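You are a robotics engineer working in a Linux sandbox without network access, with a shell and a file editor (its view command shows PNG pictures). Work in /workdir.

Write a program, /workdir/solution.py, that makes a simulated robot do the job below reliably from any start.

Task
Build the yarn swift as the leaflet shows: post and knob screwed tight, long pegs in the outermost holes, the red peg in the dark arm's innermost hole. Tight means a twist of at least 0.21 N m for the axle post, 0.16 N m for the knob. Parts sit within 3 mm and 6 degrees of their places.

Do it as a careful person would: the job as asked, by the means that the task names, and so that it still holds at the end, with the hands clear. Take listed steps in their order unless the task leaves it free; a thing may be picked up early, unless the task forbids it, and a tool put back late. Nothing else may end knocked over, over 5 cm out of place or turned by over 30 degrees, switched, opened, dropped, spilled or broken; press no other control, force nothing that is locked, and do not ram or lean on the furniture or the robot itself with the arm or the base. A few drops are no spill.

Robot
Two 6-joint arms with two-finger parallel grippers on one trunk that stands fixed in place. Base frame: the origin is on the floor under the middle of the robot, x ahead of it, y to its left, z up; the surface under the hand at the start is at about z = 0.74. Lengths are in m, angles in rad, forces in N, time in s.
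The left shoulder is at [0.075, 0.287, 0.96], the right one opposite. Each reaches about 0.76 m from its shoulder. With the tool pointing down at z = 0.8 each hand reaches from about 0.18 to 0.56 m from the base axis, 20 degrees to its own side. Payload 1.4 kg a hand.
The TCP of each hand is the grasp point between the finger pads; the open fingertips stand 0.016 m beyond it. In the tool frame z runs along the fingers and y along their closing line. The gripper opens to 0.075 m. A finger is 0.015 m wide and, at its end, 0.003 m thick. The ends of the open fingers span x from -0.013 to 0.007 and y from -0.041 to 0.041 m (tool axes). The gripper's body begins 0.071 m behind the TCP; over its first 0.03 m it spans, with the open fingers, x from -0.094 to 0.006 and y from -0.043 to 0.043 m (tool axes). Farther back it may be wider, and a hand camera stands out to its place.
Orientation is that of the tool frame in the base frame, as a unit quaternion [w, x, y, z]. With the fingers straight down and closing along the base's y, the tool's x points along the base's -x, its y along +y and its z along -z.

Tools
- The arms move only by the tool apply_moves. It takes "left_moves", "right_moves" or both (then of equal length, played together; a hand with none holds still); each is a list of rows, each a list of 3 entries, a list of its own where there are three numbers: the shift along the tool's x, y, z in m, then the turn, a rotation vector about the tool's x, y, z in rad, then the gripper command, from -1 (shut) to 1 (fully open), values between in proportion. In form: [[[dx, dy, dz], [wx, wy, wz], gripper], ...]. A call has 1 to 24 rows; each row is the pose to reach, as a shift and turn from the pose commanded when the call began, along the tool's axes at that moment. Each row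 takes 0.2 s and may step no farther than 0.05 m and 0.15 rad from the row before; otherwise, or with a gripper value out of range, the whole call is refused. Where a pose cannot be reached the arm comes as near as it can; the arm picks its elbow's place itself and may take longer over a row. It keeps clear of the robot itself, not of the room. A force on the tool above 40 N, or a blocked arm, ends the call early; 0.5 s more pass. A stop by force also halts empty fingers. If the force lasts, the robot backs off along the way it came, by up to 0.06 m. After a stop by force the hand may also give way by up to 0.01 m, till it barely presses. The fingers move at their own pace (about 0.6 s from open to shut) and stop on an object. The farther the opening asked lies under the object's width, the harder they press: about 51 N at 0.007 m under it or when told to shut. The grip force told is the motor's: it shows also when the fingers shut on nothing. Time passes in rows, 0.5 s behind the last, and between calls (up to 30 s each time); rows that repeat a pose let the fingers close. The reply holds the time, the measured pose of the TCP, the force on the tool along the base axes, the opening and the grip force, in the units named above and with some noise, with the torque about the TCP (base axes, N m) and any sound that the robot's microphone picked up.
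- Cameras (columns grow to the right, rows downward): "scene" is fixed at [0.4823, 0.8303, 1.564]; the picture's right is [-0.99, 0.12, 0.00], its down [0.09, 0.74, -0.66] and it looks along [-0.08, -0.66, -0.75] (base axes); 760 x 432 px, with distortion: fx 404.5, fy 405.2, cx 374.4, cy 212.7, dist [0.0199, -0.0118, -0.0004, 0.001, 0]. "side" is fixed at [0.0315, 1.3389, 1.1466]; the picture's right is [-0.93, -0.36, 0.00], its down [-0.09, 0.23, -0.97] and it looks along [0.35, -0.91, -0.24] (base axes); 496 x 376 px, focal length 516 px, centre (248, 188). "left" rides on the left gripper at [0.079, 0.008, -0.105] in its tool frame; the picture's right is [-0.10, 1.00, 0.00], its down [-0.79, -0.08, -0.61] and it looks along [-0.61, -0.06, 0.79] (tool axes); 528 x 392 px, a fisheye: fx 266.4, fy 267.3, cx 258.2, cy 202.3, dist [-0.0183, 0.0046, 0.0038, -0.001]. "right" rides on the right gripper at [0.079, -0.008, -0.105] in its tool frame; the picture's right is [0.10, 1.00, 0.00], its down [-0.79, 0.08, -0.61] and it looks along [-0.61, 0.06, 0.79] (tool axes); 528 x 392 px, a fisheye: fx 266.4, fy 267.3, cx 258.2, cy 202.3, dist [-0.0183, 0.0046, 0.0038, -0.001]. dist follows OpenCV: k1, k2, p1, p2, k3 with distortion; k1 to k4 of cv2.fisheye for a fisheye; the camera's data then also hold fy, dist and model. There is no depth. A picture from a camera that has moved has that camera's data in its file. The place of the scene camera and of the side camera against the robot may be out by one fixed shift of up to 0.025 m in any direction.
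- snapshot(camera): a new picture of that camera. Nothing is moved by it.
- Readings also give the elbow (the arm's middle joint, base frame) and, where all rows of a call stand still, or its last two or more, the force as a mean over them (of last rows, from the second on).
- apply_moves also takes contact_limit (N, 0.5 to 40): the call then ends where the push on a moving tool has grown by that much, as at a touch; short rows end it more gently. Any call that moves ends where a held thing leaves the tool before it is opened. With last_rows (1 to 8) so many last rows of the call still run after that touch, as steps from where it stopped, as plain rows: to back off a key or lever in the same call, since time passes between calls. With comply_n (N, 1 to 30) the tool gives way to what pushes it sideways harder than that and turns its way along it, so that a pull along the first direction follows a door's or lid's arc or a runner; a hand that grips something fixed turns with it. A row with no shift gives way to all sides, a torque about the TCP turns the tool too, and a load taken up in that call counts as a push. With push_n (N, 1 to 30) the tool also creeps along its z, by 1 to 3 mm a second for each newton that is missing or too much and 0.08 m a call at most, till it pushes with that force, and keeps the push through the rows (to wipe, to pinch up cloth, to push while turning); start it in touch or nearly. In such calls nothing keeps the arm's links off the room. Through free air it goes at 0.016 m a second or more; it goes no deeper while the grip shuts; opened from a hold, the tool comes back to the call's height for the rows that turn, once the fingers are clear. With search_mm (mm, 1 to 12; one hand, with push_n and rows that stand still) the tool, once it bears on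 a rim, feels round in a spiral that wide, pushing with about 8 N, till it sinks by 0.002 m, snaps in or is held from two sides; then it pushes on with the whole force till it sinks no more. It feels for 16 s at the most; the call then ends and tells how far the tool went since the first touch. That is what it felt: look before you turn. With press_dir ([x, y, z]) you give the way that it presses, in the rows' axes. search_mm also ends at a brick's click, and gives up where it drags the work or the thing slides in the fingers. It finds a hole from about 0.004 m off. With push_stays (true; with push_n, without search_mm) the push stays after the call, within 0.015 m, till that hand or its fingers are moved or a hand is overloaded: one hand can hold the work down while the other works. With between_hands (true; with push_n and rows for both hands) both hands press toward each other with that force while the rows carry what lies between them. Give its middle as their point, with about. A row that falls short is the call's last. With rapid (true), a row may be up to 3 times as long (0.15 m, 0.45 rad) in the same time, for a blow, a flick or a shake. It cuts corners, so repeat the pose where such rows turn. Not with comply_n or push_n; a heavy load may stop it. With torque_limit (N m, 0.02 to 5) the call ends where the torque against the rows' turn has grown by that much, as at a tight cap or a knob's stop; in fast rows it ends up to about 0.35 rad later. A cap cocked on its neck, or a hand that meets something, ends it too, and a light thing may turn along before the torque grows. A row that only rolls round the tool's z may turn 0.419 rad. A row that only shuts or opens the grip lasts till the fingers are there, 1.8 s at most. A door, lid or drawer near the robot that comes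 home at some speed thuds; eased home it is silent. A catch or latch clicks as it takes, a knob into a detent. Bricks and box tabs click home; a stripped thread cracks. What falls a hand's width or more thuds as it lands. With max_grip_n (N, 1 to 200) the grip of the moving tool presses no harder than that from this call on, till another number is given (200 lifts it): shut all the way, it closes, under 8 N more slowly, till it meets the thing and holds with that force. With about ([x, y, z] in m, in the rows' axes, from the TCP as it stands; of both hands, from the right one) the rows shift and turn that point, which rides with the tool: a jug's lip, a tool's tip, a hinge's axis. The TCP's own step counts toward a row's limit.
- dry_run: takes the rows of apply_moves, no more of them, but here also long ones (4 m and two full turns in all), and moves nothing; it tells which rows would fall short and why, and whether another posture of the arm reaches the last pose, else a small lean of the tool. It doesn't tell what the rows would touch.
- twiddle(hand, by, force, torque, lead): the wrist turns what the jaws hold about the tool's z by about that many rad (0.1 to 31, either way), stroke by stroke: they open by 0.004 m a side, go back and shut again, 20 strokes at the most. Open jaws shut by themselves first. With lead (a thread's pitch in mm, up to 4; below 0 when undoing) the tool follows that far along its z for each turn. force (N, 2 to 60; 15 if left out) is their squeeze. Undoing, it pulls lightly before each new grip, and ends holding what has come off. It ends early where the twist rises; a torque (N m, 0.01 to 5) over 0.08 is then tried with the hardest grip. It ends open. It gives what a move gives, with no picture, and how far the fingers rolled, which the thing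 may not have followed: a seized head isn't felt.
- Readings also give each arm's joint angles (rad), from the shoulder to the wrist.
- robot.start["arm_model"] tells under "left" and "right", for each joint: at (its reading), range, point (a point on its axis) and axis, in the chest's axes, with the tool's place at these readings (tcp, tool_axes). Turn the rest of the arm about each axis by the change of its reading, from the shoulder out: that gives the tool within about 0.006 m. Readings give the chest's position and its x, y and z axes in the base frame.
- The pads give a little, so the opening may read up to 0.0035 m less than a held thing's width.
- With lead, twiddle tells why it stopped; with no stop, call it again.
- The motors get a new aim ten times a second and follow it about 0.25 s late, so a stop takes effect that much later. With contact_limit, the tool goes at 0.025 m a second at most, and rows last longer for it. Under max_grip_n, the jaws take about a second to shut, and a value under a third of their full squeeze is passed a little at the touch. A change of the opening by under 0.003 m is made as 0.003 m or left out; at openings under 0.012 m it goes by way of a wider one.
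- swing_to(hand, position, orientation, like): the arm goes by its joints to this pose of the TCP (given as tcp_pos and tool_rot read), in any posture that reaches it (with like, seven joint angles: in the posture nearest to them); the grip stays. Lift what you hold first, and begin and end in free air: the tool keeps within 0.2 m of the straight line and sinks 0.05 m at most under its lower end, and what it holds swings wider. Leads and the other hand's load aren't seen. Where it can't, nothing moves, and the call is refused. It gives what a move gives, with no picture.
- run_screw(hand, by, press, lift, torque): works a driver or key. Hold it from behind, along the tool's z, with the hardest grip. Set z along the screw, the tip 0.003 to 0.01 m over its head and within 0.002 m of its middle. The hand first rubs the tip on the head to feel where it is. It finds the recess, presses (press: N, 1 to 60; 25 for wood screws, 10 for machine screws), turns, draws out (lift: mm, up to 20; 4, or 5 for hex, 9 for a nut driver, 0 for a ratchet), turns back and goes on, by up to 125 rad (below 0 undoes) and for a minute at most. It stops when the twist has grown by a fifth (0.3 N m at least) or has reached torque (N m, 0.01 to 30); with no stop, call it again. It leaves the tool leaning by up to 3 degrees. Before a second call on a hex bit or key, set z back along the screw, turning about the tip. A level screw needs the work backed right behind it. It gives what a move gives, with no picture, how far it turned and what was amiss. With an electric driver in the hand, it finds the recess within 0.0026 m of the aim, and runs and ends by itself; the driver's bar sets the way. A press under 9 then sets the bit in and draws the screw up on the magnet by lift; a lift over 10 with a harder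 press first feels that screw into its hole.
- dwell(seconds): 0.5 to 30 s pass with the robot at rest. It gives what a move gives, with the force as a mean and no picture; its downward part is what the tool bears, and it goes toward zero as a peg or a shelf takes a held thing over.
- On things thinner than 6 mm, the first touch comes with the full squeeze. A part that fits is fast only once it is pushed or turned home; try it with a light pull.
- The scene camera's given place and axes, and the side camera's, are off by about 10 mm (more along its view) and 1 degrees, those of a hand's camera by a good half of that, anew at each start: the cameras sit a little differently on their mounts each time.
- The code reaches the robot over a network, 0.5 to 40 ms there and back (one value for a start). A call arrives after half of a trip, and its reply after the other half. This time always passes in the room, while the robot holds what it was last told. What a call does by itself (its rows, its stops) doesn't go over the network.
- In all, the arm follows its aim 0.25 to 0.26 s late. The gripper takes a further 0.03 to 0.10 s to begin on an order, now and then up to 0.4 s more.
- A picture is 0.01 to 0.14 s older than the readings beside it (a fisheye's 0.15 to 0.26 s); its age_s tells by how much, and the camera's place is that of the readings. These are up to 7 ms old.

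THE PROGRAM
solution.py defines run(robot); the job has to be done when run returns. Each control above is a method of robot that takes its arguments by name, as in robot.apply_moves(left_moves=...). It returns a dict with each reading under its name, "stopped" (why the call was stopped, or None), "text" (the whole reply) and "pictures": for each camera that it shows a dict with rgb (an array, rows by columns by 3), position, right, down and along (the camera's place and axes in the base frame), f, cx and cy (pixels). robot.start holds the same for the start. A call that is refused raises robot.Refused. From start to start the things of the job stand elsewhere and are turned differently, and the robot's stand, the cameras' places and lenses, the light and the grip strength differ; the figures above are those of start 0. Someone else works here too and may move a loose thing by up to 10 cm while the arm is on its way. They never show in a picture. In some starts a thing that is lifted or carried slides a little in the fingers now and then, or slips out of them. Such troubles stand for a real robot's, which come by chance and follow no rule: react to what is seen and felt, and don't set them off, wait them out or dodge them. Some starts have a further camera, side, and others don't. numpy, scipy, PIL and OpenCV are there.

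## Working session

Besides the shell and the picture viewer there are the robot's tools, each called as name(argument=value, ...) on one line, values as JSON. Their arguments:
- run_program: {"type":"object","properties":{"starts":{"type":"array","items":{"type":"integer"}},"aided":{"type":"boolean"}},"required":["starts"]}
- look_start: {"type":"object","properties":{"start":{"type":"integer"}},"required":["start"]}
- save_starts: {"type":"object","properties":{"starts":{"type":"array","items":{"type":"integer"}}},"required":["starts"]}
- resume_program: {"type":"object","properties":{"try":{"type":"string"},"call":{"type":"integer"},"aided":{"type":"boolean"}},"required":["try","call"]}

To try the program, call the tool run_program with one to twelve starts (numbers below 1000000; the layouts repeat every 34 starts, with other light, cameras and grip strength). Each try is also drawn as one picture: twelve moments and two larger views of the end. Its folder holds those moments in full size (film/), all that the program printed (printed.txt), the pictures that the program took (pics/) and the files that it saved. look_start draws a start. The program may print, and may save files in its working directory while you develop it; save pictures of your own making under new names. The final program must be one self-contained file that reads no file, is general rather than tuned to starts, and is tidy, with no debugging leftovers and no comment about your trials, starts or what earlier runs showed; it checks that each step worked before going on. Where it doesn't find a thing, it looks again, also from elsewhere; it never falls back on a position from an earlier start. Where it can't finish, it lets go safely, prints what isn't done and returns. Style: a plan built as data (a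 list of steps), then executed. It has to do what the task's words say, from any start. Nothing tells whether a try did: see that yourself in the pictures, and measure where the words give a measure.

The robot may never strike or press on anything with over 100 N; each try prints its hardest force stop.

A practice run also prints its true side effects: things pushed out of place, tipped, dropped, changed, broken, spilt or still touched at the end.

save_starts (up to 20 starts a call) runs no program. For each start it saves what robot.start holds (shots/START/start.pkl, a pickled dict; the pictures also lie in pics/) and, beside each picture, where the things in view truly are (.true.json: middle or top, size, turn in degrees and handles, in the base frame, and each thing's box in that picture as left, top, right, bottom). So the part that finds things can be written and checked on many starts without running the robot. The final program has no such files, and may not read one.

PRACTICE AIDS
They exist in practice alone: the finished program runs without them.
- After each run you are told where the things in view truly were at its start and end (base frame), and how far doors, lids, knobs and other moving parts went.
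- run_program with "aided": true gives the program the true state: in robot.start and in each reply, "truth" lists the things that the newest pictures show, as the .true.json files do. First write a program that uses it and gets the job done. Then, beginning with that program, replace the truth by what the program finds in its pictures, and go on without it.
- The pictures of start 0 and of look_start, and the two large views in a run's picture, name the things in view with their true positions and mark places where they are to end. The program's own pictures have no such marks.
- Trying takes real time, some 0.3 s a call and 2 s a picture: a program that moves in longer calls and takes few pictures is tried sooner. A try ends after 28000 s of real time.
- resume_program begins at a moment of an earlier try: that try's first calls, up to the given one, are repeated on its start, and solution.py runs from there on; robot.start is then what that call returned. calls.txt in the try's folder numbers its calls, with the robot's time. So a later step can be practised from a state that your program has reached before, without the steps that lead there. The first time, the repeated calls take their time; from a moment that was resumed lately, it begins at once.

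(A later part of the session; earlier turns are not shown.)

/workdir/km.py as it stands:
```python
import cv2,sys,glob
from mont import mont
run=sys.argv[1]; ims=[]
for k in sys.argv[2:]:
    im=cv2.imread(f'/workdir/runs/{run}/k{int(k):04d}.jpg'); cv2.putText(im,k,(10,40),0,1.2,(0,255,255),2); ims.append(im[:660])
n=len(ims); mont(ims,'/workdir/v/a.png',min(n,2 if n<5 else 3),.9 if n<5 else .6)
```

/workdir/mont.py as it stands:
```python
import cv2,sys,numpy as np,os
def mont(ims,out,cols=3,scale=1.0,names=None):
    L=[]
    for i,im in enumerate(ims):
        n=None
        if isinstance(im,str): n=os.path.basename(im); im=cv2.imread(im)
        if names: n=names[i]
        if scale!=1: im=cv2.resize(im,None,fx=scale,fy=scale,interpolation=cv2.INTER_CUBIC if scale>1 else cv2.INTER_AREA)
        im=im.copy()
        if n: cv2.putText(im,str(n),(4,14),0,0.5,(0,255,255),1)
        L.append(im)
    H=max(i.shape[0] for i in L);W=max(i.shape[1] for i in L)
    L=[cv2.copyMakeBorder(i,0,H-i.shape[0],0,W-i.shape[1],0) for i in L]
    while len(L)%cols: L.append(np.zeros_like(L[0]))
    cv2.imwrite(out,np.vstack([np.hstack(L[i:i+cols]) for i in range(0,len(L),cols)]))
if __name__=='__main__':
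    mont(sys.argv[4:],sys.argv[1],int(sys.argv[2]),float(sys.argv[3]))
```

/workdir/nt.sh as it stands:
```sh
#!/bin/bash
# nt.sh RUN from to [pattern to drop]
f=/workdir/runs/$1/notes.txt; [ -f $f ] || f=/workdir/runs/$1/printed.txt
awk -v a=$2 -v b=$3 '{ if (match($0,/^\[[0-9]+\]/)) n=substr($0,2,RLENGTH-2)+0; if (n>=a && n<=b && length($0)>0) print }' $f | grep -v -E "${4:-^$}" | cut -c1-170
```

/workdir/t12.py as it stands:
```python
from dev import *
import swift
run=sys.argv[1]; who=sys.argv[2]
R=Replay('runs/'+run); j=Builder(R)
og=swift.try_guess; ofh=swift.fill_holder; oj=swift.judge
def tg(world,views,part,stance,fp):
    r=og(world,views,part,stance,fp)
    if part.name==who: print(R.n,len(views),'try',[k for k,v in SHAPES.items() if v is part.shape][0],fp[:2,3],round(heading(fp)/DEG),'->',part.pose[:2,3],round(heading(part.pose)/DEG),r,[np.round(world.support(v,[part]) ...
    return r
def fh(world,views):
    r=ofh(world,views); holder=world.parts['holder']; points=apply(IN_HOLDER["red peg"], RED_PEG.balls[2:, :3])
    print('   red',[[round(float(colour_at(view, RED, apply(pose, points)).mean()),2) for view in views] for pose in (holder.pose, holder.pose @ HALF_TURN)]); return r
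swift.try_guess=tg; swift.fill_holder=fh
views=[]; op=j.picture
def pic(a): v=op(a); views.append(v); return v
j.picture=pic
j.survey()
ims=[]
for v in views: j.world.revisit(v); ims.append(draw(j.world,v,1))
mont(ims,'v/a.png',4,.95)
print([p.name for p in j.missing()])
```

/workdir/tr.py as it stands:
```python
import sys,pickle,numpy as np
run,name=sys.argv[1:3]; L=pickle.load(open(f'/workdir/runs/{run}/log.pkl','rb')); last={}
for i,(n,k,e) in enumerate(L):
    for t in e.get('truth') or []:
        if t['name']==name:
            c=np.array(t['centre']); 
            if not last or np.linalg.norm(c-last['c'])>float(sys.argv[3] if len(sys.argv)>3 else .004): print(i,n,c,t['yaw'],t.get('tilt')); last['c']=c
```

View /workdir/v/a.png

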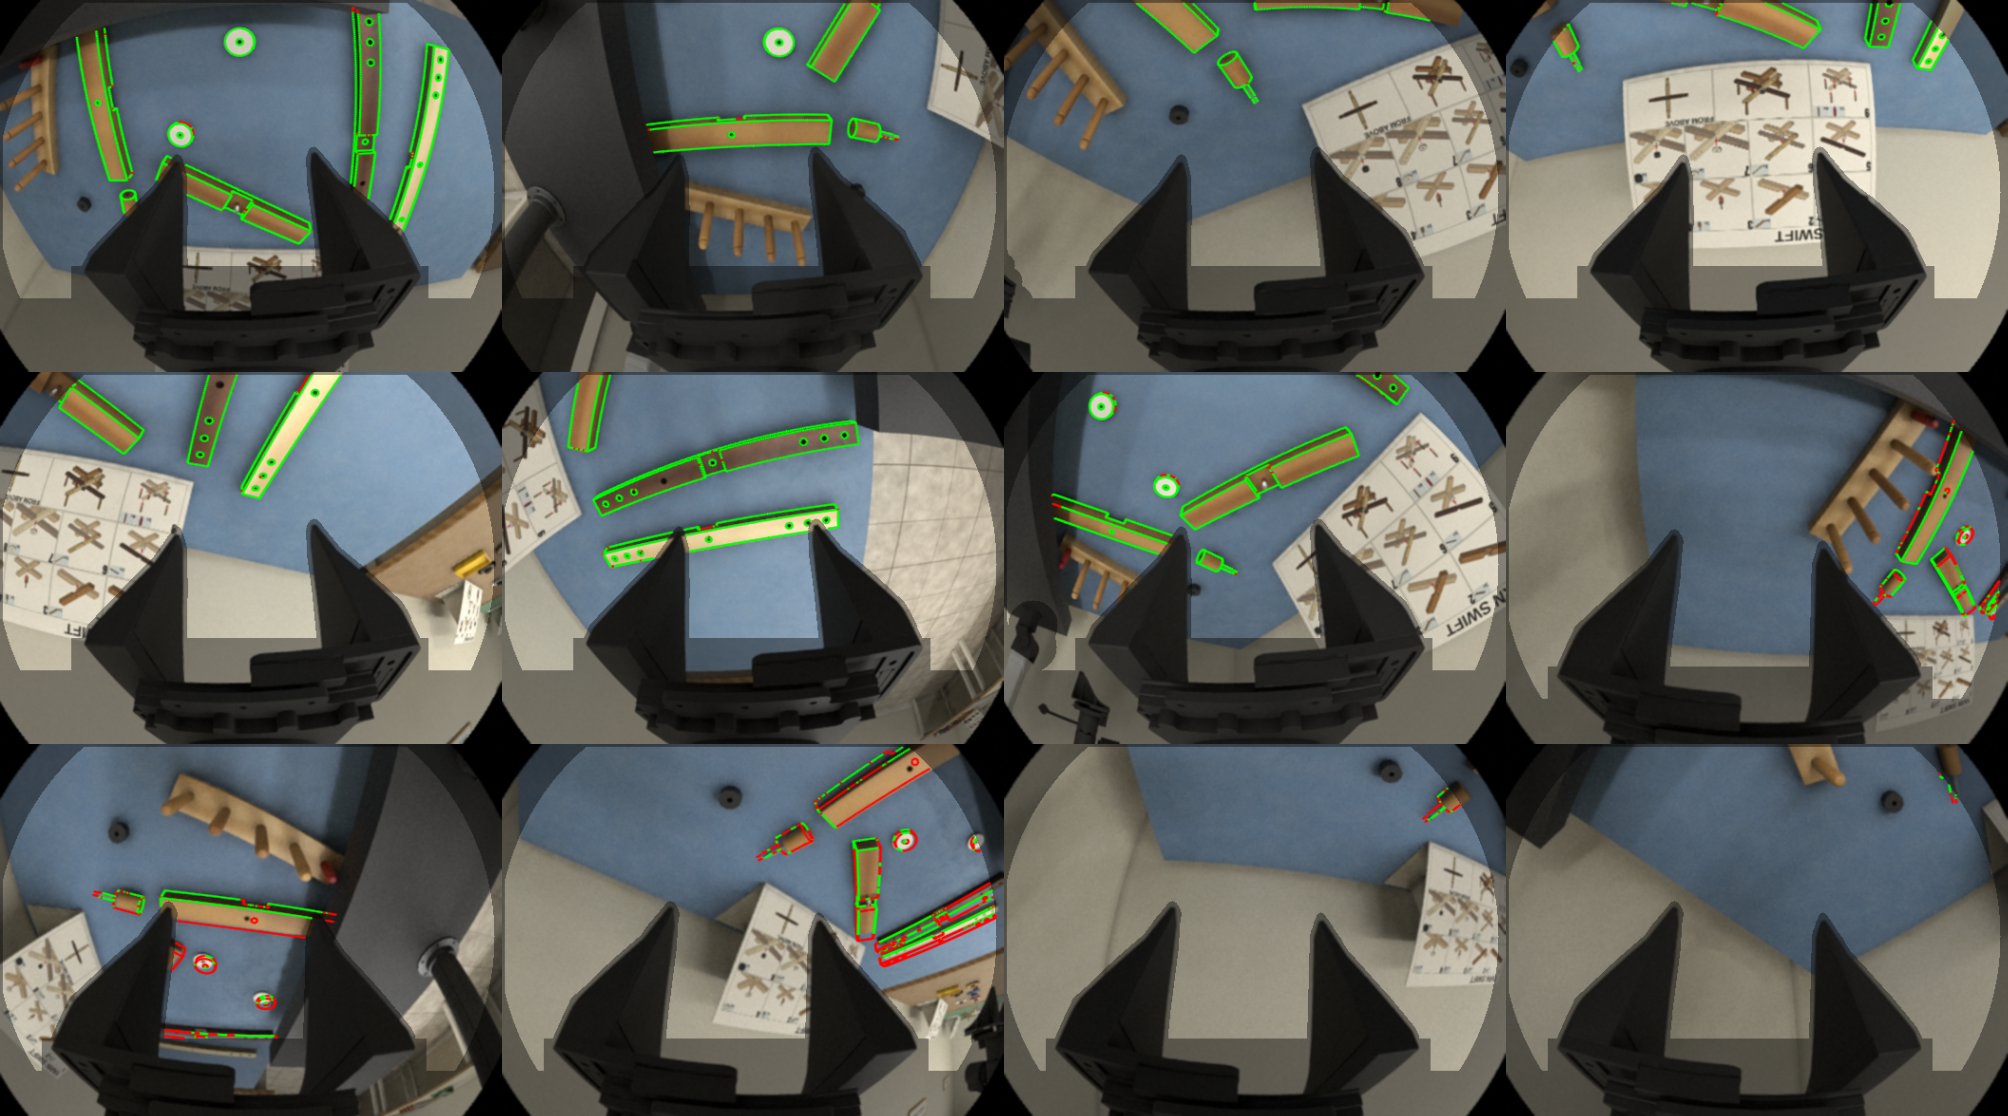

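```bash
cd /workdir && ./nt.sh 032_start12 0 75 'held' | cut -c1-200 | head -30; python3 tr.py 032_start12 'swift base'; python3 km.py 032_start12 $(ls runs/032_start12/k00[4-7]*.jpg | sed 's/.*k0*//;s/.jpg//' | tail -n +3| head -9)
```

```text
MARK s1 call 29
[33] ASTRAY light arm [[ 0.27 68.89]] [0.   0.62] [0.58  0.643 0.74 ]
[33]    -> [0.602 0.66  0.74 ]
[35] ASTRAY light arm [[ 0.07 91.66]] [0.57 0.83] [0.602 0.66  0.74 ]
[35]    -> [0.62  0.645 0.74 ]
[35] ASTRAY dark arm [[  0.   183.83]] [0.02 1.  ] [0.445 0.509 0.74 ]
[35]    -> [0.42  0.499 0.74 ]
[37] ASTRAY light arm [[ 0.11 65.74]] [0.53 0.55] [0.62  0.645 0.74 ]
[37]    -> None
[37] ASTRAY dark arm [[  0.12 129.5 ]] [0.46 0.69] [0.42  0.499 0.74 ]
[37]    -> [0.424 0.48  0.74 ]
[39] ASTRAY washer 1 [[ 0.15 15.11]] [0.7 1. ] [0.655 0.004 0.74 ]
[39]    -> [0.638 0.118 0.74 ]
[39] ASTRAY washer 2 [[ 0.07 18.9 ]] [0.66 1.  ] [0.622 0.15  0.74 ]
[39]    -> [ 0.673 -0.036  0.74 ]
[39] ASTRAY post [[ 0.3 15.4]] [0. 1.] [ 0.381 -0.078  0.755]
[39]    -> [ 0.384 -0.073  0.755]
[42] ASTRAY washer 1 [[ 0.16 18.46]] [0.82 1.  ] [0.637 0.118 0.74 ]
[42]    -> [ 0.634 -0.     0.74 ]
[42] ASTRAY washer 2 [[ 0.   20.46]] [0.94 1.  ] [ 0.672 -0.036  0.74 ]
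[42]    -> [0.608 0.137 0.74 ]
[42] ASTRAY post [[ 0.35 30.97]] [0. 1.] [ 0.384 -0.072  0.755]
[42]    -> [ 0.381 -0.077  0.755]
[45] ASTRAY holder [[ 0.04 96.05]] [0.06 1.  ] [ 0.404 -0.177  0.74 ]
[45]    -> [ 0.409 -0.18   0.74 ]
[45] ASTRAY base [[  0.03 115.96]] [0.   0.62] [0.43  0.169 0.74 ]
[45]    -> [0.435 0.158 0.74 ]
[45] ASTRAY washer 1 [[ 0.17 20.31]] [0.87 1.  ] [ 0.634 -0.001  0.74 ]
[45]    -> [ 0.68  -0.019  0.74 ]
[45] ASTRAY washer 2 [[ 0.04 23.46]] [0.59 1.  ] [0.608 0.137 0.74 ]
0 start [0.406 0.161 0.758] -95.0 0
60 apply_moves [0.487 0.116 0.758] -95.0 0
```

View /workdir/v/a.png

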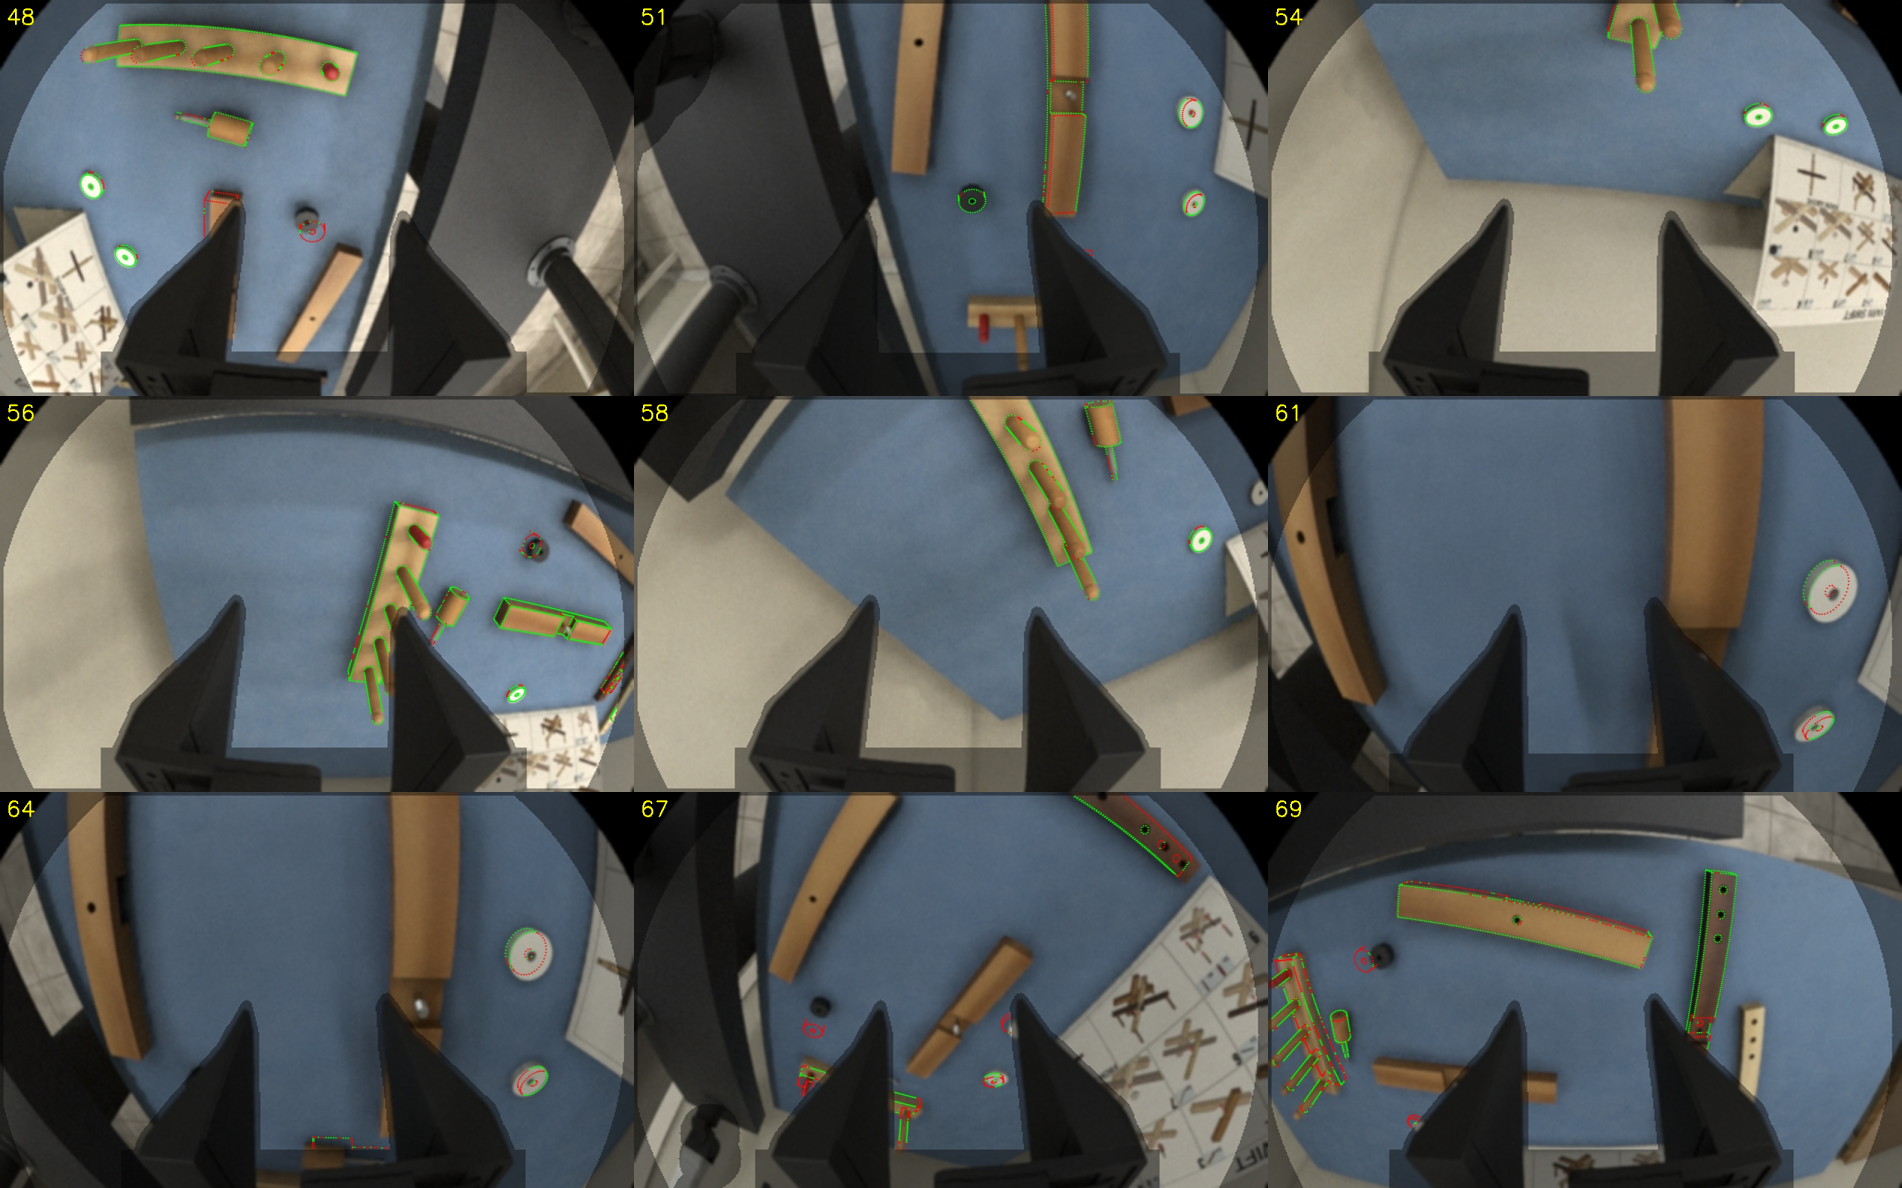

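```bash
cd /workdir && export OMP_NUM_THREADS=1; python3 t12.py 032_start12 foot | cut -c1-200 | grep -v red
```

```text
4 1 try foot [0.285 0.235] 75 -> [0.278 0.235] 73 (np.False_, np.float64(46.35654697939541)) [[0.56, 161.87]]
4 1 try base [0.285 0.235] 75 -> [0.285 0.234] 73 (np.True_, np.float64(-31.680980416651074)) [[0.6, 170.69]]
4 1 try holder [0.285 0.235] 75 -> [0.296 0.248] 73 (np.False_, np.float64(-35.19469672136168)) [[0.24, 150.42]]
4 1 try foot [0.44 0.14] 86 -> [0.438 0.159] 83 (np.False_, np.float64(4.006652584610818)) [[0.45, 109.86]]
4 1 try base [0.44 0.14] 86 -> [0.436 0.145] 83 (np.False_, np.float64(6.169384405826646)) [[0.36, 108.69]]
4 1 try holder [0.44 0.14] 86 -> [0.437 0.126] 83 (np.False_, np.float64(9.654361311313423)) [[0.32, 95.02]]
4 1 try foot [ 0.605 -0.34 ] -62 -> [ 0.601 -0.356] -60 (False, -inf) [[0.48, 32.47]]
4 1 try base [ 0.605 -0.34 ] -62 -> [ 0.601 -0.356] -60 (False, -inf) [[0.46, 34.79]]
4 1 try holder [ 0.605 -0.34 ] -62 -> [ 0.6   -0.343] -67 (False, -inf) [[0.28, 30.09]]
4 1 try foot [ 0.53 -0.32] -68 -> [ 0.513 -0.323] -64 (False, -inf) [[0.53, 42.02]]
4 1 try base [ 0.53 -0.32] -68 -> [ 0.513 -0.323] -64 (False, -inf) [[0.5, 44.55]]
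4 1 try holder [ 0.53 -0.32] -68 -> [ 0.546 -0.321] -65 (False, -inf) [[0.54, 16.47]]
6 1 try foot [0.42 0.09] 80 -> [0.42  0.095] 82 (np.True_, np.float64(10.03720324656172)) [[0.86, 117.57]]
6 1 try base [0.42 0.09] 80 -> [0.42 0.1 ] 82 (np.False_, np.float64(11.222269290708288)) [[0.41, 126.43]]
6 1 try holder [0.42 0.09] 80 -> [0.421 0.091] 81 (np.False_, np.float64(-1.5816576712046198)) [[0.18, 129.26]]
6 1 try foot [0.275 0.195] 70 -> [0.276 0.208] 71 (np.True_, np.float64(78.41591053925823)) [[1.0, 101.71]]
6 1 try base [0.275 0.195] 70 -> [0.277 0.207] 71 (np.True_, np.float64(53.480527188616804)) [[1.0, 102.54]]
6 1 try holder [0.275 0.195] 70 -> [0.276 0.19 ] 71 (np.True_, np.float64(55.50637845644875)) [[0.92, 104.75]]
29 3 try foot [0.43 0.15] 86 -> [0.429 0.156] 85 (np.False_, np.float64(-20.643268444387996)) [[0.0, 107.91], [0.48, 107.77], [0.15, 107.91]]
29 3 try base [0.43 0.15] 86 -> [0.429 0.137] 84 (np.False_, np.float64(-31.049449409433493)) [[0.0, 109.43], [0.12, 120.57], [0.12, 109.43]]
29 3 try holder [0.43 0.15] 86 -> [0.435 0.155] 84 (np.False_, np.float64(-17.453744451408113)) [[0.01, 97.06], [0.49, 99.26], [0.16, 97.06]]
29 3 try foot [0.275 0.235] 75 -> [0.274 0.242] 73 (np.False_, np.float64(36.96537220201937)) [[0.14, 126.02], [0.39, 126.02], [0.34, 81.03]]
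29 3 try base [0.275 0.235] 75 -> [0.276 0.244] 73 (np.False_, np.float64(-25.01517336914313)) [[0.12, 133.58], [0.41, 133.58], [0.55, 86.46]]
29 3 try holder [0.275 0.235] 75 -> [0.285 0.256] 73 (np.False_, np.float64(-26.453144490018925)) [[0.11, 121.81], [0.47, 121.81], [0.23, 78.88]]
['light arm', 'dark arm', 'base', 'foot', 'knob', 'washer 1', 'washer 2']
```

View /workdir/v/a.png

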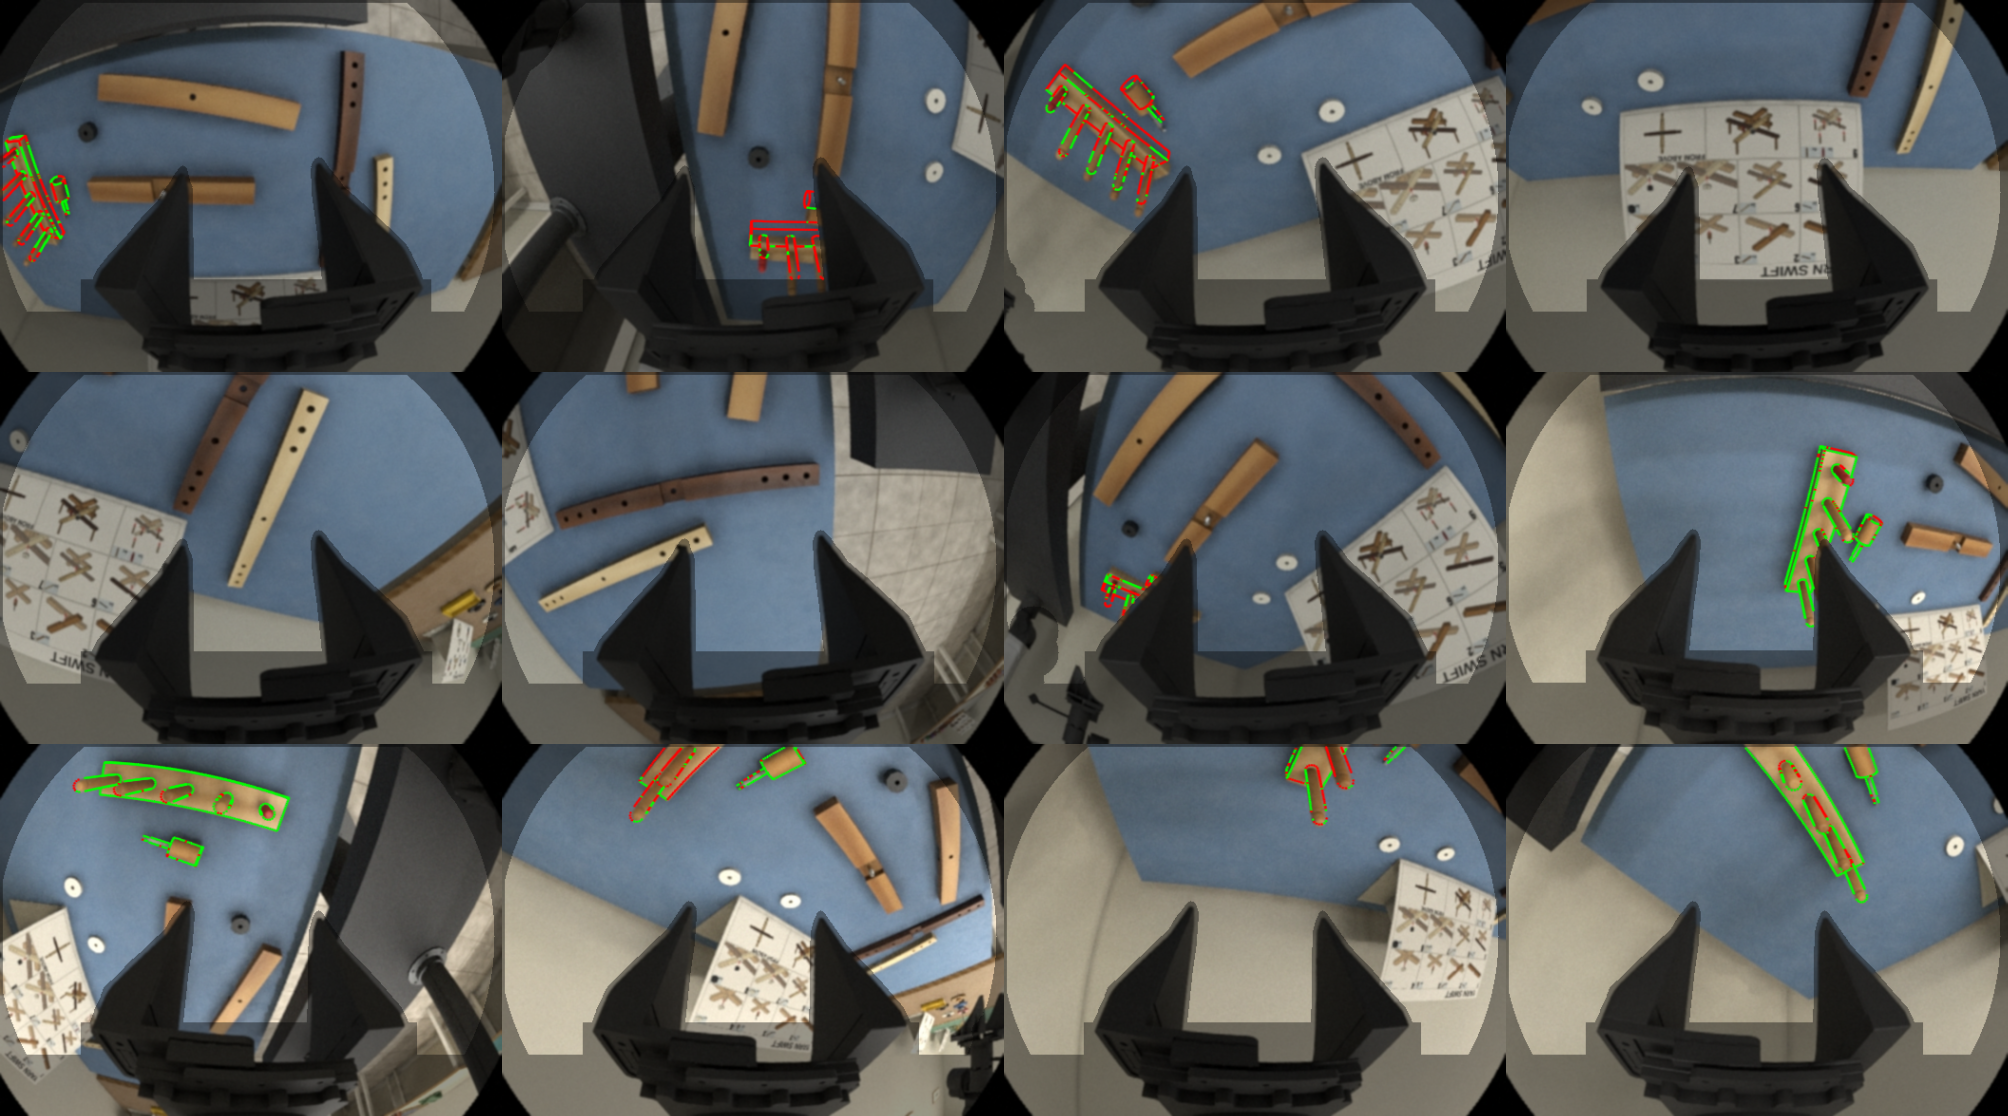

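```bash
cd /workdir && ./nt.sh 032_start13 225 280 'xxx' | cut -c1-200 | head -70; echo ......;  ./nt.sh 032_start13 480 522 'xxx' | cut -c1-200 | head -40
```

```text
[226] lower [ 1.1  0.5 49.7 -0.1 -0.1  0.1] [0. 0. 0.]
[228]   held washer 1 [-0.  -0.   0.   0.1 -0.   0. ] [ 1. 27.]
[230] lower [ 0.5 -0.3 43.  -0.1  0.1  0.3] [0. 0. 0.]
[231] lower [ 0.5 -0.2 37.6 -0.2 -0.1  0.3] [0. 0. 0.]
[233]   held washer 1 [-0.  -0.   0.1 -0.   0.1  0. ] [ 1. 27.]
[235] lower [ 1.1 -0.5 37.2 -0.2 -0.1  0.3] [0.001 0.    0.   ]
[237]   held washer 1 [ 0.   0.  -0.  -0.  -0.1 -0. ] [ 1. 27.]
[239] lower [-0.4 -0.5 36.7 -0.1  0.   0.1] [-0.001  0.001  0.   ]
[241]   held washer 1 [ 0.1 -0.  -0.1  0.   0.   0. ] [ 1. 27.]
[243] lower [ 0.9 -0.7 37.4 -0.2 -0.2  0.1] [ 0.    -0.001  0.   ]
[245]   held washer 1 [ 0. -0. -0.  0.  0.  0.] [ 1. 27.]
[247] lower [ 0.8 -0.2 37.4 -0.2 -0.1  0. ] [0.001 0.001 0.   ]
[249]   held washer 1 [ 0.   0.  -0.  -0.   0.1  0. ] [ 1. 27.]
[251] lower [-0.7 -0.6 37.1 -0.2 -0.5 -0.1] [-0.001 -0.     0.   ]
[253]   held washer 1 [-0. -0.  0. -0.  0.  0.] [ 1. 27.]
[255] lower [ 1.1 -0.8 37.7 -0.2 -0.4  0. ] [ 0.001 -0.001  0.   ]
[257]   held washer 1 [ 0.   0.  -0.   0.1 -0.  -0. ] [ 1. 27.]
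[259] lower [-0.3  0.5 37.  -0.2 -0.4 -0. ] [-0.     0.001  0.   ]
[261]   held washer 1 [-0.  0.  0.  0. -0.  0.] [ 1. 27.]
[263] lower [-0.4 -0.5 37.5 -0.  -0.1 -0. ] [-0.001 -0.001  0.   ]
[265]   held washer 1 [-0.  -0.  -0.  -0.  -0.1 -0. ] [ 0.96 27.  ]
[267] lower [ 1.4 -0.3 37.3  0.1 -0.  -0.1] [0.002 0.001 0.   ]
[269]   held washer 1 [ 0. -0.  0.  0.  0.  0.] [ 1. 27.]
[271] lower [-0.6  0.2 37.1  0.1 -0.2 -0.2] [-0.002  0.001  0.   ]
[273]   held washer 1 [ 0.  0. -0. -0.  0.  0.] [ 1. 27.]
[273] TROUBLE put the first washer on : the washer 1 doesn't go in
[275]   held washer 1 [-0.1 -0.   0.1 -0.  -0.2 -0. ] [ 1. 27.]
[278]   held washer 1 [ 0.  -0.  -0.1  0.1  0.   0. ] [ 1. 27.]
......
[482]   held washer 2 [ 0.1 -0.  -0.  -0.   0.  -0. ] [ 0.92 26.  ]
[484] lower [ 0.9  1.2 21.  -0.  -0.7  0. ] [0. 0. 0.]
[486]   held washer 2 [ 0.   0.  -0.1 -0.   0.  -0. ] [ 1. 26.]
[488] lower [ 0.3 -0.2 12.5 -0.1  0.  -0.2] [0. 0. 0.]
[489] lower [ 0.5 -0.1  9.  -0.   0.  -0.2] [0. 0. 0.]
[491]   held washer 2 [ 0.1 -0.  -0.1 -0.  -0.   0. ] [ 1. 26.]
[493] lower [ 1.3 -0.6  8.8 -0.1 -0.2 -0.3] [0.001 0.    0.   ]
[495]   held washer 2 [-0.  -0.   0.   0.1  0.   0. ] [ 1. 26.]
[497] lower [ 0.1 -0.2  1.2 -0.1 -0.2 -0.2] [-0.001  0.001  0.   ]
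[498] lower [-0.2 -0.1  0.  -0.1 -0.2 -0.2] [-0.001  0.001  0.   ]
[501] seat washer 2 [-0.1 -0.1  0.1 -0.  -0.3  0. ] True [ 0.97 33.62]
MARK s10 call 501
[503] hop knob left [-0.     0.003  0.018] 3.142 [0.409 0.185 0.846]
[505] ASTRAY knob [[ 0.09 23.24]] [0. 1.] [0.24  0.041 0.74 ]
[505]    -> [0.235 0.039 0.74 ]
[510] TROUBLE screw the knob tight : the fingers missed the knob
[514] hop knob left [-0.     0.003  0.018] 3.142 [0.409 0.185 0.846]
[516] ASTRAY knob [[ 0.24 23.84]] [0. 1.] [0.234 0.039 0.74 ]
[516]    -> [0.234 0.039 0.74 ]
[518] ASTRAY knob [[ 0.21 17.64]] [0. 1.] [0.234 0.039 0.74 ]
[518]    -> [0.234 0.039 0.74 ]
[521] TROUBLE screw the knob tight : the fingers missed the knob
```

```bash
cd /workdir && ls runs/032_start13/k0{2[4-7],50,51}*.jpg | sed 's/.*k0*//;s/.jpg//' | tr '\n' ' '; python3 km.py 032_start13 $(ls runs/032_start13/k0{50,51}*.jpg | sed 's/.*k0*//;s/.jpg//' | head -4)
```

```text
241 245 249 253 257 261 265 269 273 275 278 501 503 505 507 513 516 518 
```

View /workdir/v/a.png

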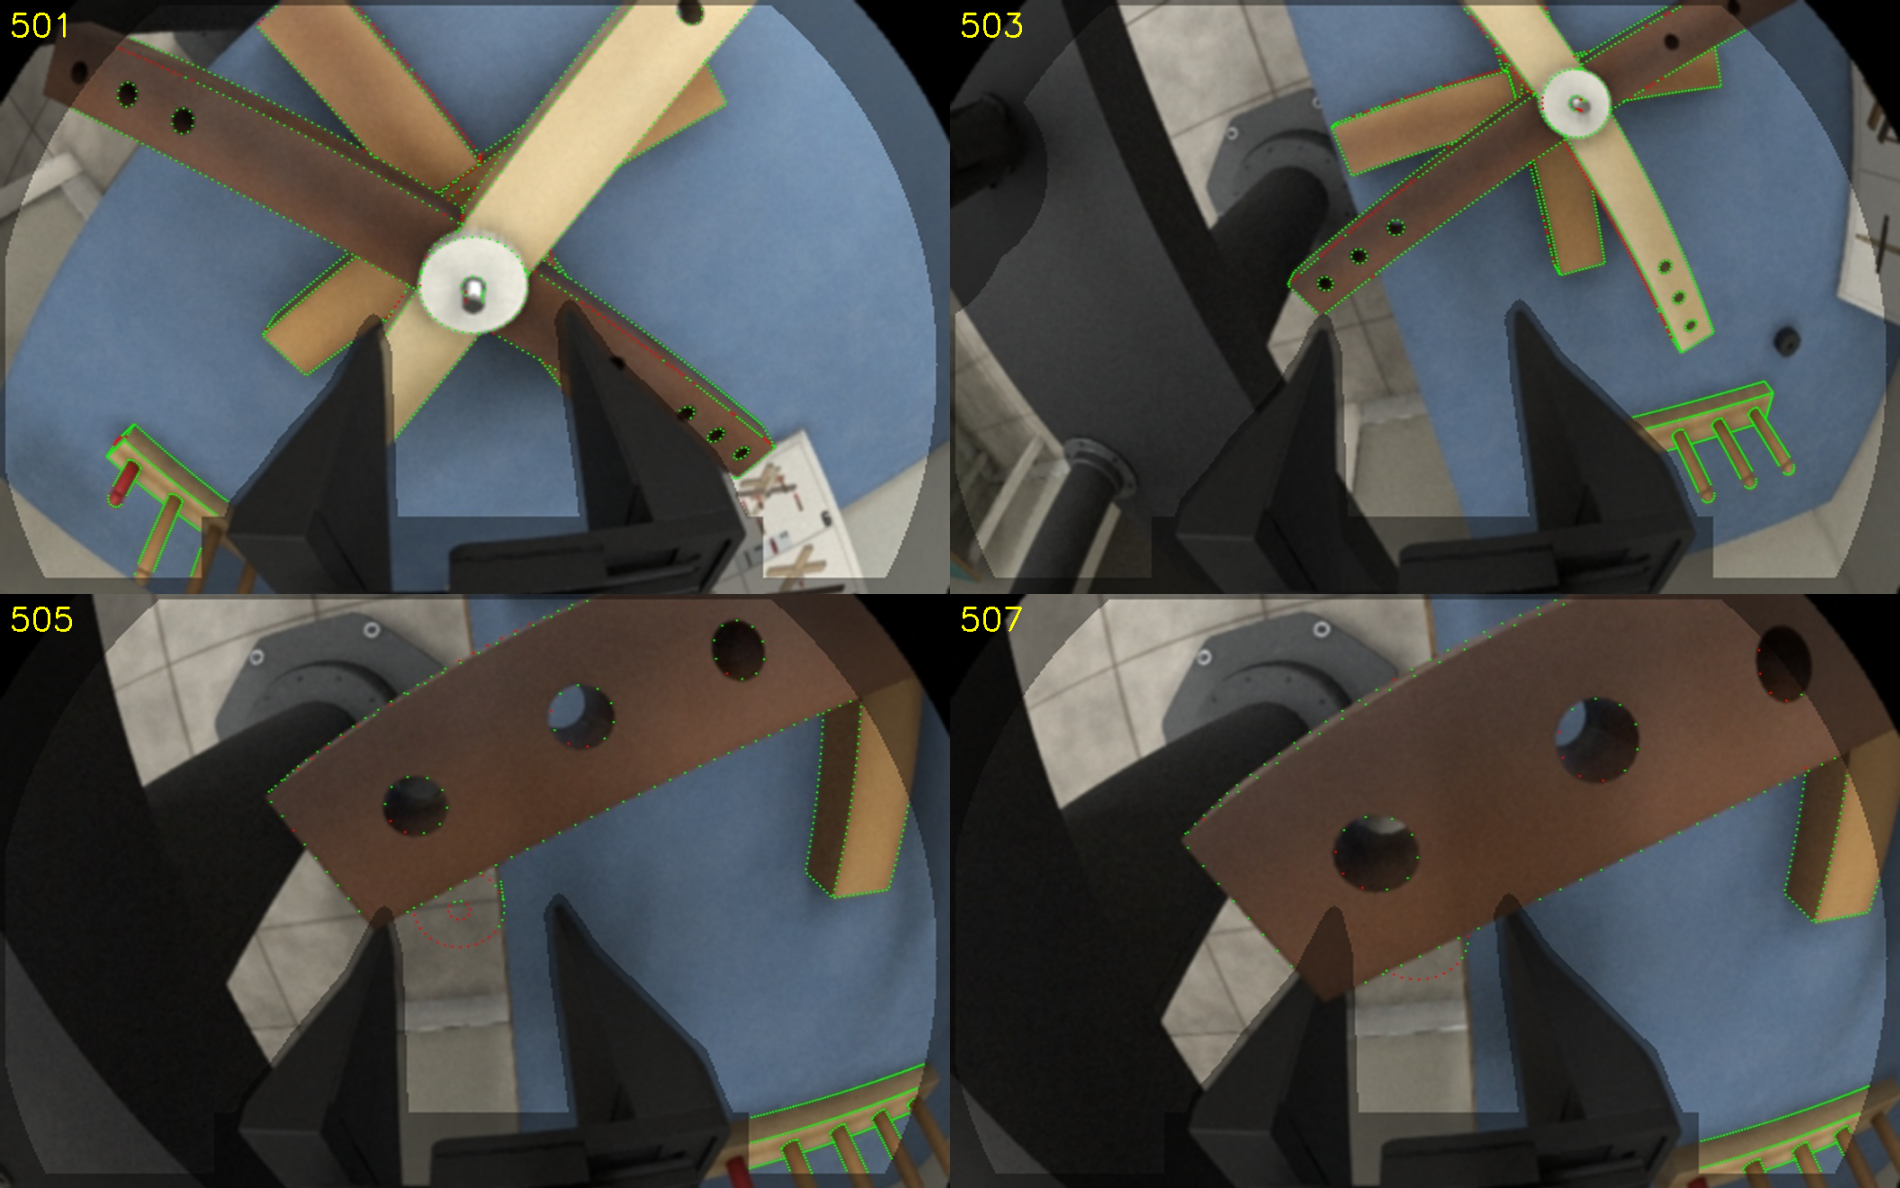

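```bash
cd /workdir && grep -n -A1 "ASTRAY knob" runs/032_start13/notes.txt | head -12 | cut -c1-150;  ./nt.sh 032_start13 200 226 'xxx' | cut -c1-200; ./nt.sh 032_start13 274 300 'xxx' | cut -c1-200;  ./nt.sh 032_start13 350 430 'held' | cut -c1-200
```

```text
176:[505] ASTRAY knob [[ 0.09 23.24]] [0. 1.] [0.24  0.041 0.74 ]
177-[505]    -> [0.235 0.039 0.74 ]
--
180:[516] ASTRAY knob [[ 0.24 23.84]] [0. 1.] [0.234 0.039 0.74 ]
181-[516]    -> [0.234 0.039 0.74 ]
182:[518] ASTRAY knob [[ 0.21 17.64]] [0. 1.] [0.234 0.039 0.74 ]
183-[518]    -> [0.234 0.039 0.74 ]
--
186:[527] ASTRAY knob [[ 0.24 23.87]] [0. 1.] [0.234 0.039 0.74 ]
187-[527]    -> [0.234 0.039 0.74 ]
188:[529] ASTRAY knob [[ 0.23 16.8 ]] [0. 1.] [0.234 0.039 0.74 ]
189-[529]    -> [0.234 0.039 0.74 ]
[200] stroke 1.554 [ 0.04  0.1  -0.03] [ 0.8 -0.5  0.4] [-1.8 -1.9 -0.  -0.5  0.4  0. ] 0.035
[206] twists [0.0, 0.0, 0.17, 0.25, 0.29, 0.29, 0.37, 0.38] [-1.  -1.7 25.4] [-0.9 -1.9 -3.9 -0.4  0.1  3.5]
[210] seat post [ 0.1  0.   0.   0.  -0.1  0. ] True [ 0.61 46.26]
MARK s6 call 210
[210] hop washer 1 left [-0.     0.     0.018] 3.142 [0.408 0.186 0.809]
[219]   held washer 1 [0. 0. 0. 0. 0. 0.] [ 1. 27.]
[221]   held washer 1 [ 0.   0.  -0.  -0.  -0.1 -0. ] [ 0.96 27.  ]
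[224]   held washer 1 [ 0.1 -0.  -0.1  0.1 -0.   0. ] [ 0.96 27.  ]
[226] lower [ 1.1  0.5 49.7 -0.1 -0.1  0.1] [0. 0. 0.]
[275]   held washer 1 [-0.1 -0.   0.1 -0.  -0.2 -0. ] [ 1. 27.]
[278]   held washer 1 [ 0.  -0.  -0.1  0.1  0.   0. ] [ 1. 27.]
[281]   held washer 1 [-0.  -0.   0.  -0.1 -0.  -0. ] [ 1. 27.]
[283] lower [ 0.4 -0.1 43.7 -0.1 -0.1 -0.1] [0. 0. 0.]
[284] lower [ 0.7 -0.  37.6 -0.1 -0.2 -0.1] [0. 0. 0.]
[286]   held washer 1 [ 0.  -0.  -0.   0.1  0.1  0. ] [ 1. 27.]
[288] lower [-0.2  0.3 37.6 -0.2  0.1  0. ] [0. 0. 0.]
[290]   held washer 1 [ 0.  0. -0. -0.  0.  0.] [ 1. 27.]
[292] lower [ 1.1 -0.1 37.5 -0.2  0.1  0. ] [0.001 0.    0.   ]
[294]   held washer 1 [-0.  0.  0.  0. -0. -0.] [ 1. 27.]
[296] lower [-0.1  0.3 37.  -0.1  0.1  0. ] [-0.001  0.001  0.   ]
[298]   held washer 1 [ 0.1  0.  -0.2 -0.1 -0.   0. ] [ 1. 27.]
[300] lower [ 0.3 -0.9 37.6 -0.1 -0.5  0. ] [ 0.    -0.001  0.   ]
[359] lower [ 0.3 -1.7 31.1 -0.7 -0.1  0.1] [0. 0. 0.]
[363] lower [ 0.7 -2.1 30.8 -1.  -0.5 -0.1] [0. 0. 0.]
[367] lower [ 1.  -1.8 30.8 -0.8 -0.3 -0.1] [0.001 0.    0.   ]
[371] lower [ 2.8 -2.8 30.9 -0.9 -1.1 -0.2] [-0.001  0.001  0.   ]
[375] lower [ 0.2 -0.1 30.7 -0.1 -0.2  0.1] [ 0.    -0.001  0.   ]
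[379] lower [ 0.8 -2.3 30.7 -0.6 -0.3 -0.4] [0.001 0.001 0.   ]
[383] lower [ 0.5 -2.  30.7 -0.5 -0.5 -0.1] [-0.001 -0.     0.   ]
[387] lower [ 5.1 -2.  31.2 -0.2 -1.   0.1] [ 0.001 -0.001  0.   ]
[391] lower [-0.2  2.4 22.9  0.2  0.1  0.1] [-0.     0.001  0.   ]
[392] lower [-0.   2.5 18.9  0.  -0.   0.1] [-0.     0.001  0.   ]
[396] lower [ 0.4  0.7 19.  -0.1 -0.1  0.3] [-0.001 -0.001  0.   ]
[400] lower [ 0.8  0.  18.9  0.1  0.1 -0.1] [0.002 0.001 0.   ]
[404] lower [ 0.  -0.1 18.6 -0.4 -0.4 -0.2] [-0.002  0.001  0.   ]
[406] TROUBLE cross the light arm over it : the light arm doesn't go in
[416] lower [ 1.7 -1.7 31.1 -0.2 -0.4 -0.4] [0. 0. 0.]
[420] lower [ 0.3 -0.6 30.2 -0.2 -0.2 -0.4] [0. 0. 0.]
[424] lower [ 3.8 -0.7 30.7 -0.4 -0.7 -0.1] [0.001 0.    0.   ]
[428] lower [ 1.8 -0.9 30.8 -0.4 -0.5 -0.1] [-0.001  0.001  0.   ]
```

```bash
cd /workdir && ./nt.sh 032_start15 625 670 'xxx' | cut -c1-200; echo; ./nt.sh 032_start20 585 612 'xxx' | cut -c1-260; ./nt.sh 032_start15 29 45; ./nt.sh 032_start10 29 45
```

```text
[628] rotor 0.442
[628] hop long peg 4 right [-0.002  0.     0.086] 2.356 [ 0.329 -0.006  0.821]
[639]   held long peg 4 [0. 0. 0. 0. 0. 0.] [ 0.78 58.  ]
[642] ASTRAY dark arm [[ 0.15 75.29]] [0. 1.] [0.402 0.169 0.817]
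[642]    -> [0.403 0.169 0.817]
[642]   held long peg 4 [ 0.1  0.3 -0.1 -0.2  0.   0.2] [ 0.81 58.  ]
[645] ASTRAY dark arm [[ 0.2 87.6]] [0. 1.] [0.403 0.169 0.817]
[645]    -> [0.403 0.169 0.817]
[645]   held long peg 4 [ 0.1  0.1 -0.1 -0.  -0.1  0. ] [ 0.74 58.  ]
[649] press 11 [-6.3 -4.7 14.2 -1.6  0.7  0.3] [0.9 2.3 9. ]
[650] press 11 [-5.5 -4.  13.  -1.1  0.5  0.4] [-0.7 -0.5 14.8]
[651] press 11 [-5.1 -3.9 12.7 -0.9  0.4  0.3] [-1.  -1.7 15.1]
[652] press 17 [-7.5 -6.5  7.2 -1.3  1.  -0.1] [-0.4 -0.4 18.4]
[653] press 17 [-9.  -7.4  4.2 -1.4  1.2 -0. ] [-1.1 -2.6 20.9]
[654] press 17 [-8.5 -7.2  3.9 -1.3  1.  -0.1] [-0.6 -3.1 23. ]
[655] press 17 [-8.2 -6.8  3.9 -1.3  1.  -0. ] [-2.1 -3.  23.3]
[656] press 23 [ -75.9 -102.   -70.1  -19.3   13.8   -3.4] [2.3 0.8 4.8]
[662] ASTRAY dark arm [[ 0.13 87.76]] [0.45 1.  ] [0.403 0.169 0.817]
[662]    -> [0.402 0.169 0.817]
[662] ASTRAY base [[  0.17 115.31]] [0.33 1.  ] [0.402 0.169 0.74 ]
[662]    -> None

[590]   held long peg 3 [0. 0. 0. 0. 0. 0.] [ 0.93 55.96]
[592]   held long peg 3 [-0.2 -0.   0.1  0.  -0.1 -0. ] [ 0.89 55.96]
[595]   held long peg 3 [-0.1 -0.2  0.1  0.2  0.  -0.2] [ 0.95 55.96]
[599] press 11 [-10.4  -7.7  12.3  -1.7   2.1  -0.2] [-2.4 -1.6  9. ]
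[600] press 11 [-8.1 -5.1 11.6 -1.1  1.4 -0.3] [ 0.   0.9 13.2]
[601] press 17 [-11.9  -5.1   5.4  -0.8   2.   -0. ] [ 0.2  0.  18.8]
[602] press 17 [-11.1  -4.5   4.4  -0.5   1.8  -0.1] [-0.6 -0.8 19.8]
[603] press 17 [-10.5  -4.1   4.9  -0.5   1.7  -0.1] [-1.4 -0.9 20. ]
[604] press 17 [-10.   -4.9   4.4  -0.4   1.8  -0.2] [ 0.2  0.1 20.1]
[605] press 23 [-0.2 -7.7 -7.  -1.2  0.7 -1. ] [ 3.2  2.  20.8]
[606] STOP stopped in row 5 (right hand): the force on the tool passed its limit at 54 N (the readings are from after the stop); the commanded pose is now the measured on
[606] TROUBLE press long peg 3 into an outermost hole : the right arm was stopped on its way
[609] ASTRAY dark arm [[ 0.24 82.62]] [0.   0.69] [0.39  0.169 0.817]
[609]    -> [0.39  0.169 0.817]
[609] ASTRAY base [[  0.05 119.44]] [0. 1.] [0.39  0.169 0.74 ]
[609]    -> [0.382 0.176 0.74 ]
[609] ASTRAY long peg 3 [[ 0.11 55.96]] [0.27 1.  ] [ 0.427 -0.055  0.739]
[609]    -> [ 0.425 -0.056  0.736]
[609]   held long peg 3 [ 2.3  0.1  2.5 -0.1 -9.7  0.1] [ 0.22 60.  ]
[609] holes [np.float64(-0.5), np.float64(-0.5), np.float64(-0.3), np.float64(-0.3)]
[609] TROUBLE press long peg 3 into an outermost hole : there is no place for the long peg 3
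[612] ASTRAY long peg 3 [[ 0.2 60. ]] [0.27 1.  ] [ 0.427 -0.054  0.802]
[612]    -> [ 0.427 -0.054  0.802]
[612]   held long peg 3 [-0.2 -0.   0.   0.  -0.5 -0. ] [ 0.23 61.  ]
[612] holes [np.float64(-0.5), np.float64(-0.5), np.float64(-0.3), np.float64(-0.3)]
[612] TROUBLE press long peg 3 into an outermost hole : there is no place for the long peg 3
[30] hop dark arm left [-0.003 -0.     0.019] 3.142 [0.28 0.52 0.74]
[39]   held dark arm [0. 0. 0. 0. 0. 0.] [ 1.   71.02]
[41] STOP stopped in row 2 (left hand): the held thing left the tool; the commanded pose is now the measured one ["left joints allow a turn about the tool's z of: [2.967,
[41] TROUBLE set out the base : the left arm was stopped on its way
[45] hop base left [-0.004 -0.     0.019] 3.142 [0.405 0.17  0.74 ]
[30] hop base left [-0.004  0.     0.019] 3.142 [0.405 0.17  0.74 ]
[38] STOP stopped in row 8 (left hand): the held thing left the tool; the commanded pose is now the measured one ["left joints allow a turn about the tool's z of: [1.745,
[38] TROUBLE set out the base : the left arm was stopped on its way
[42] hop base left [-0.004  0.     0.019] 3.142 [0.405 0.17  0.74 ]
[44] ASTRAY base [[  0.17 156.82]] [0.  0.8] [0.342 0.186 0.74 ]
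[44]    -> [0.342 0.186 0.74 ]
```

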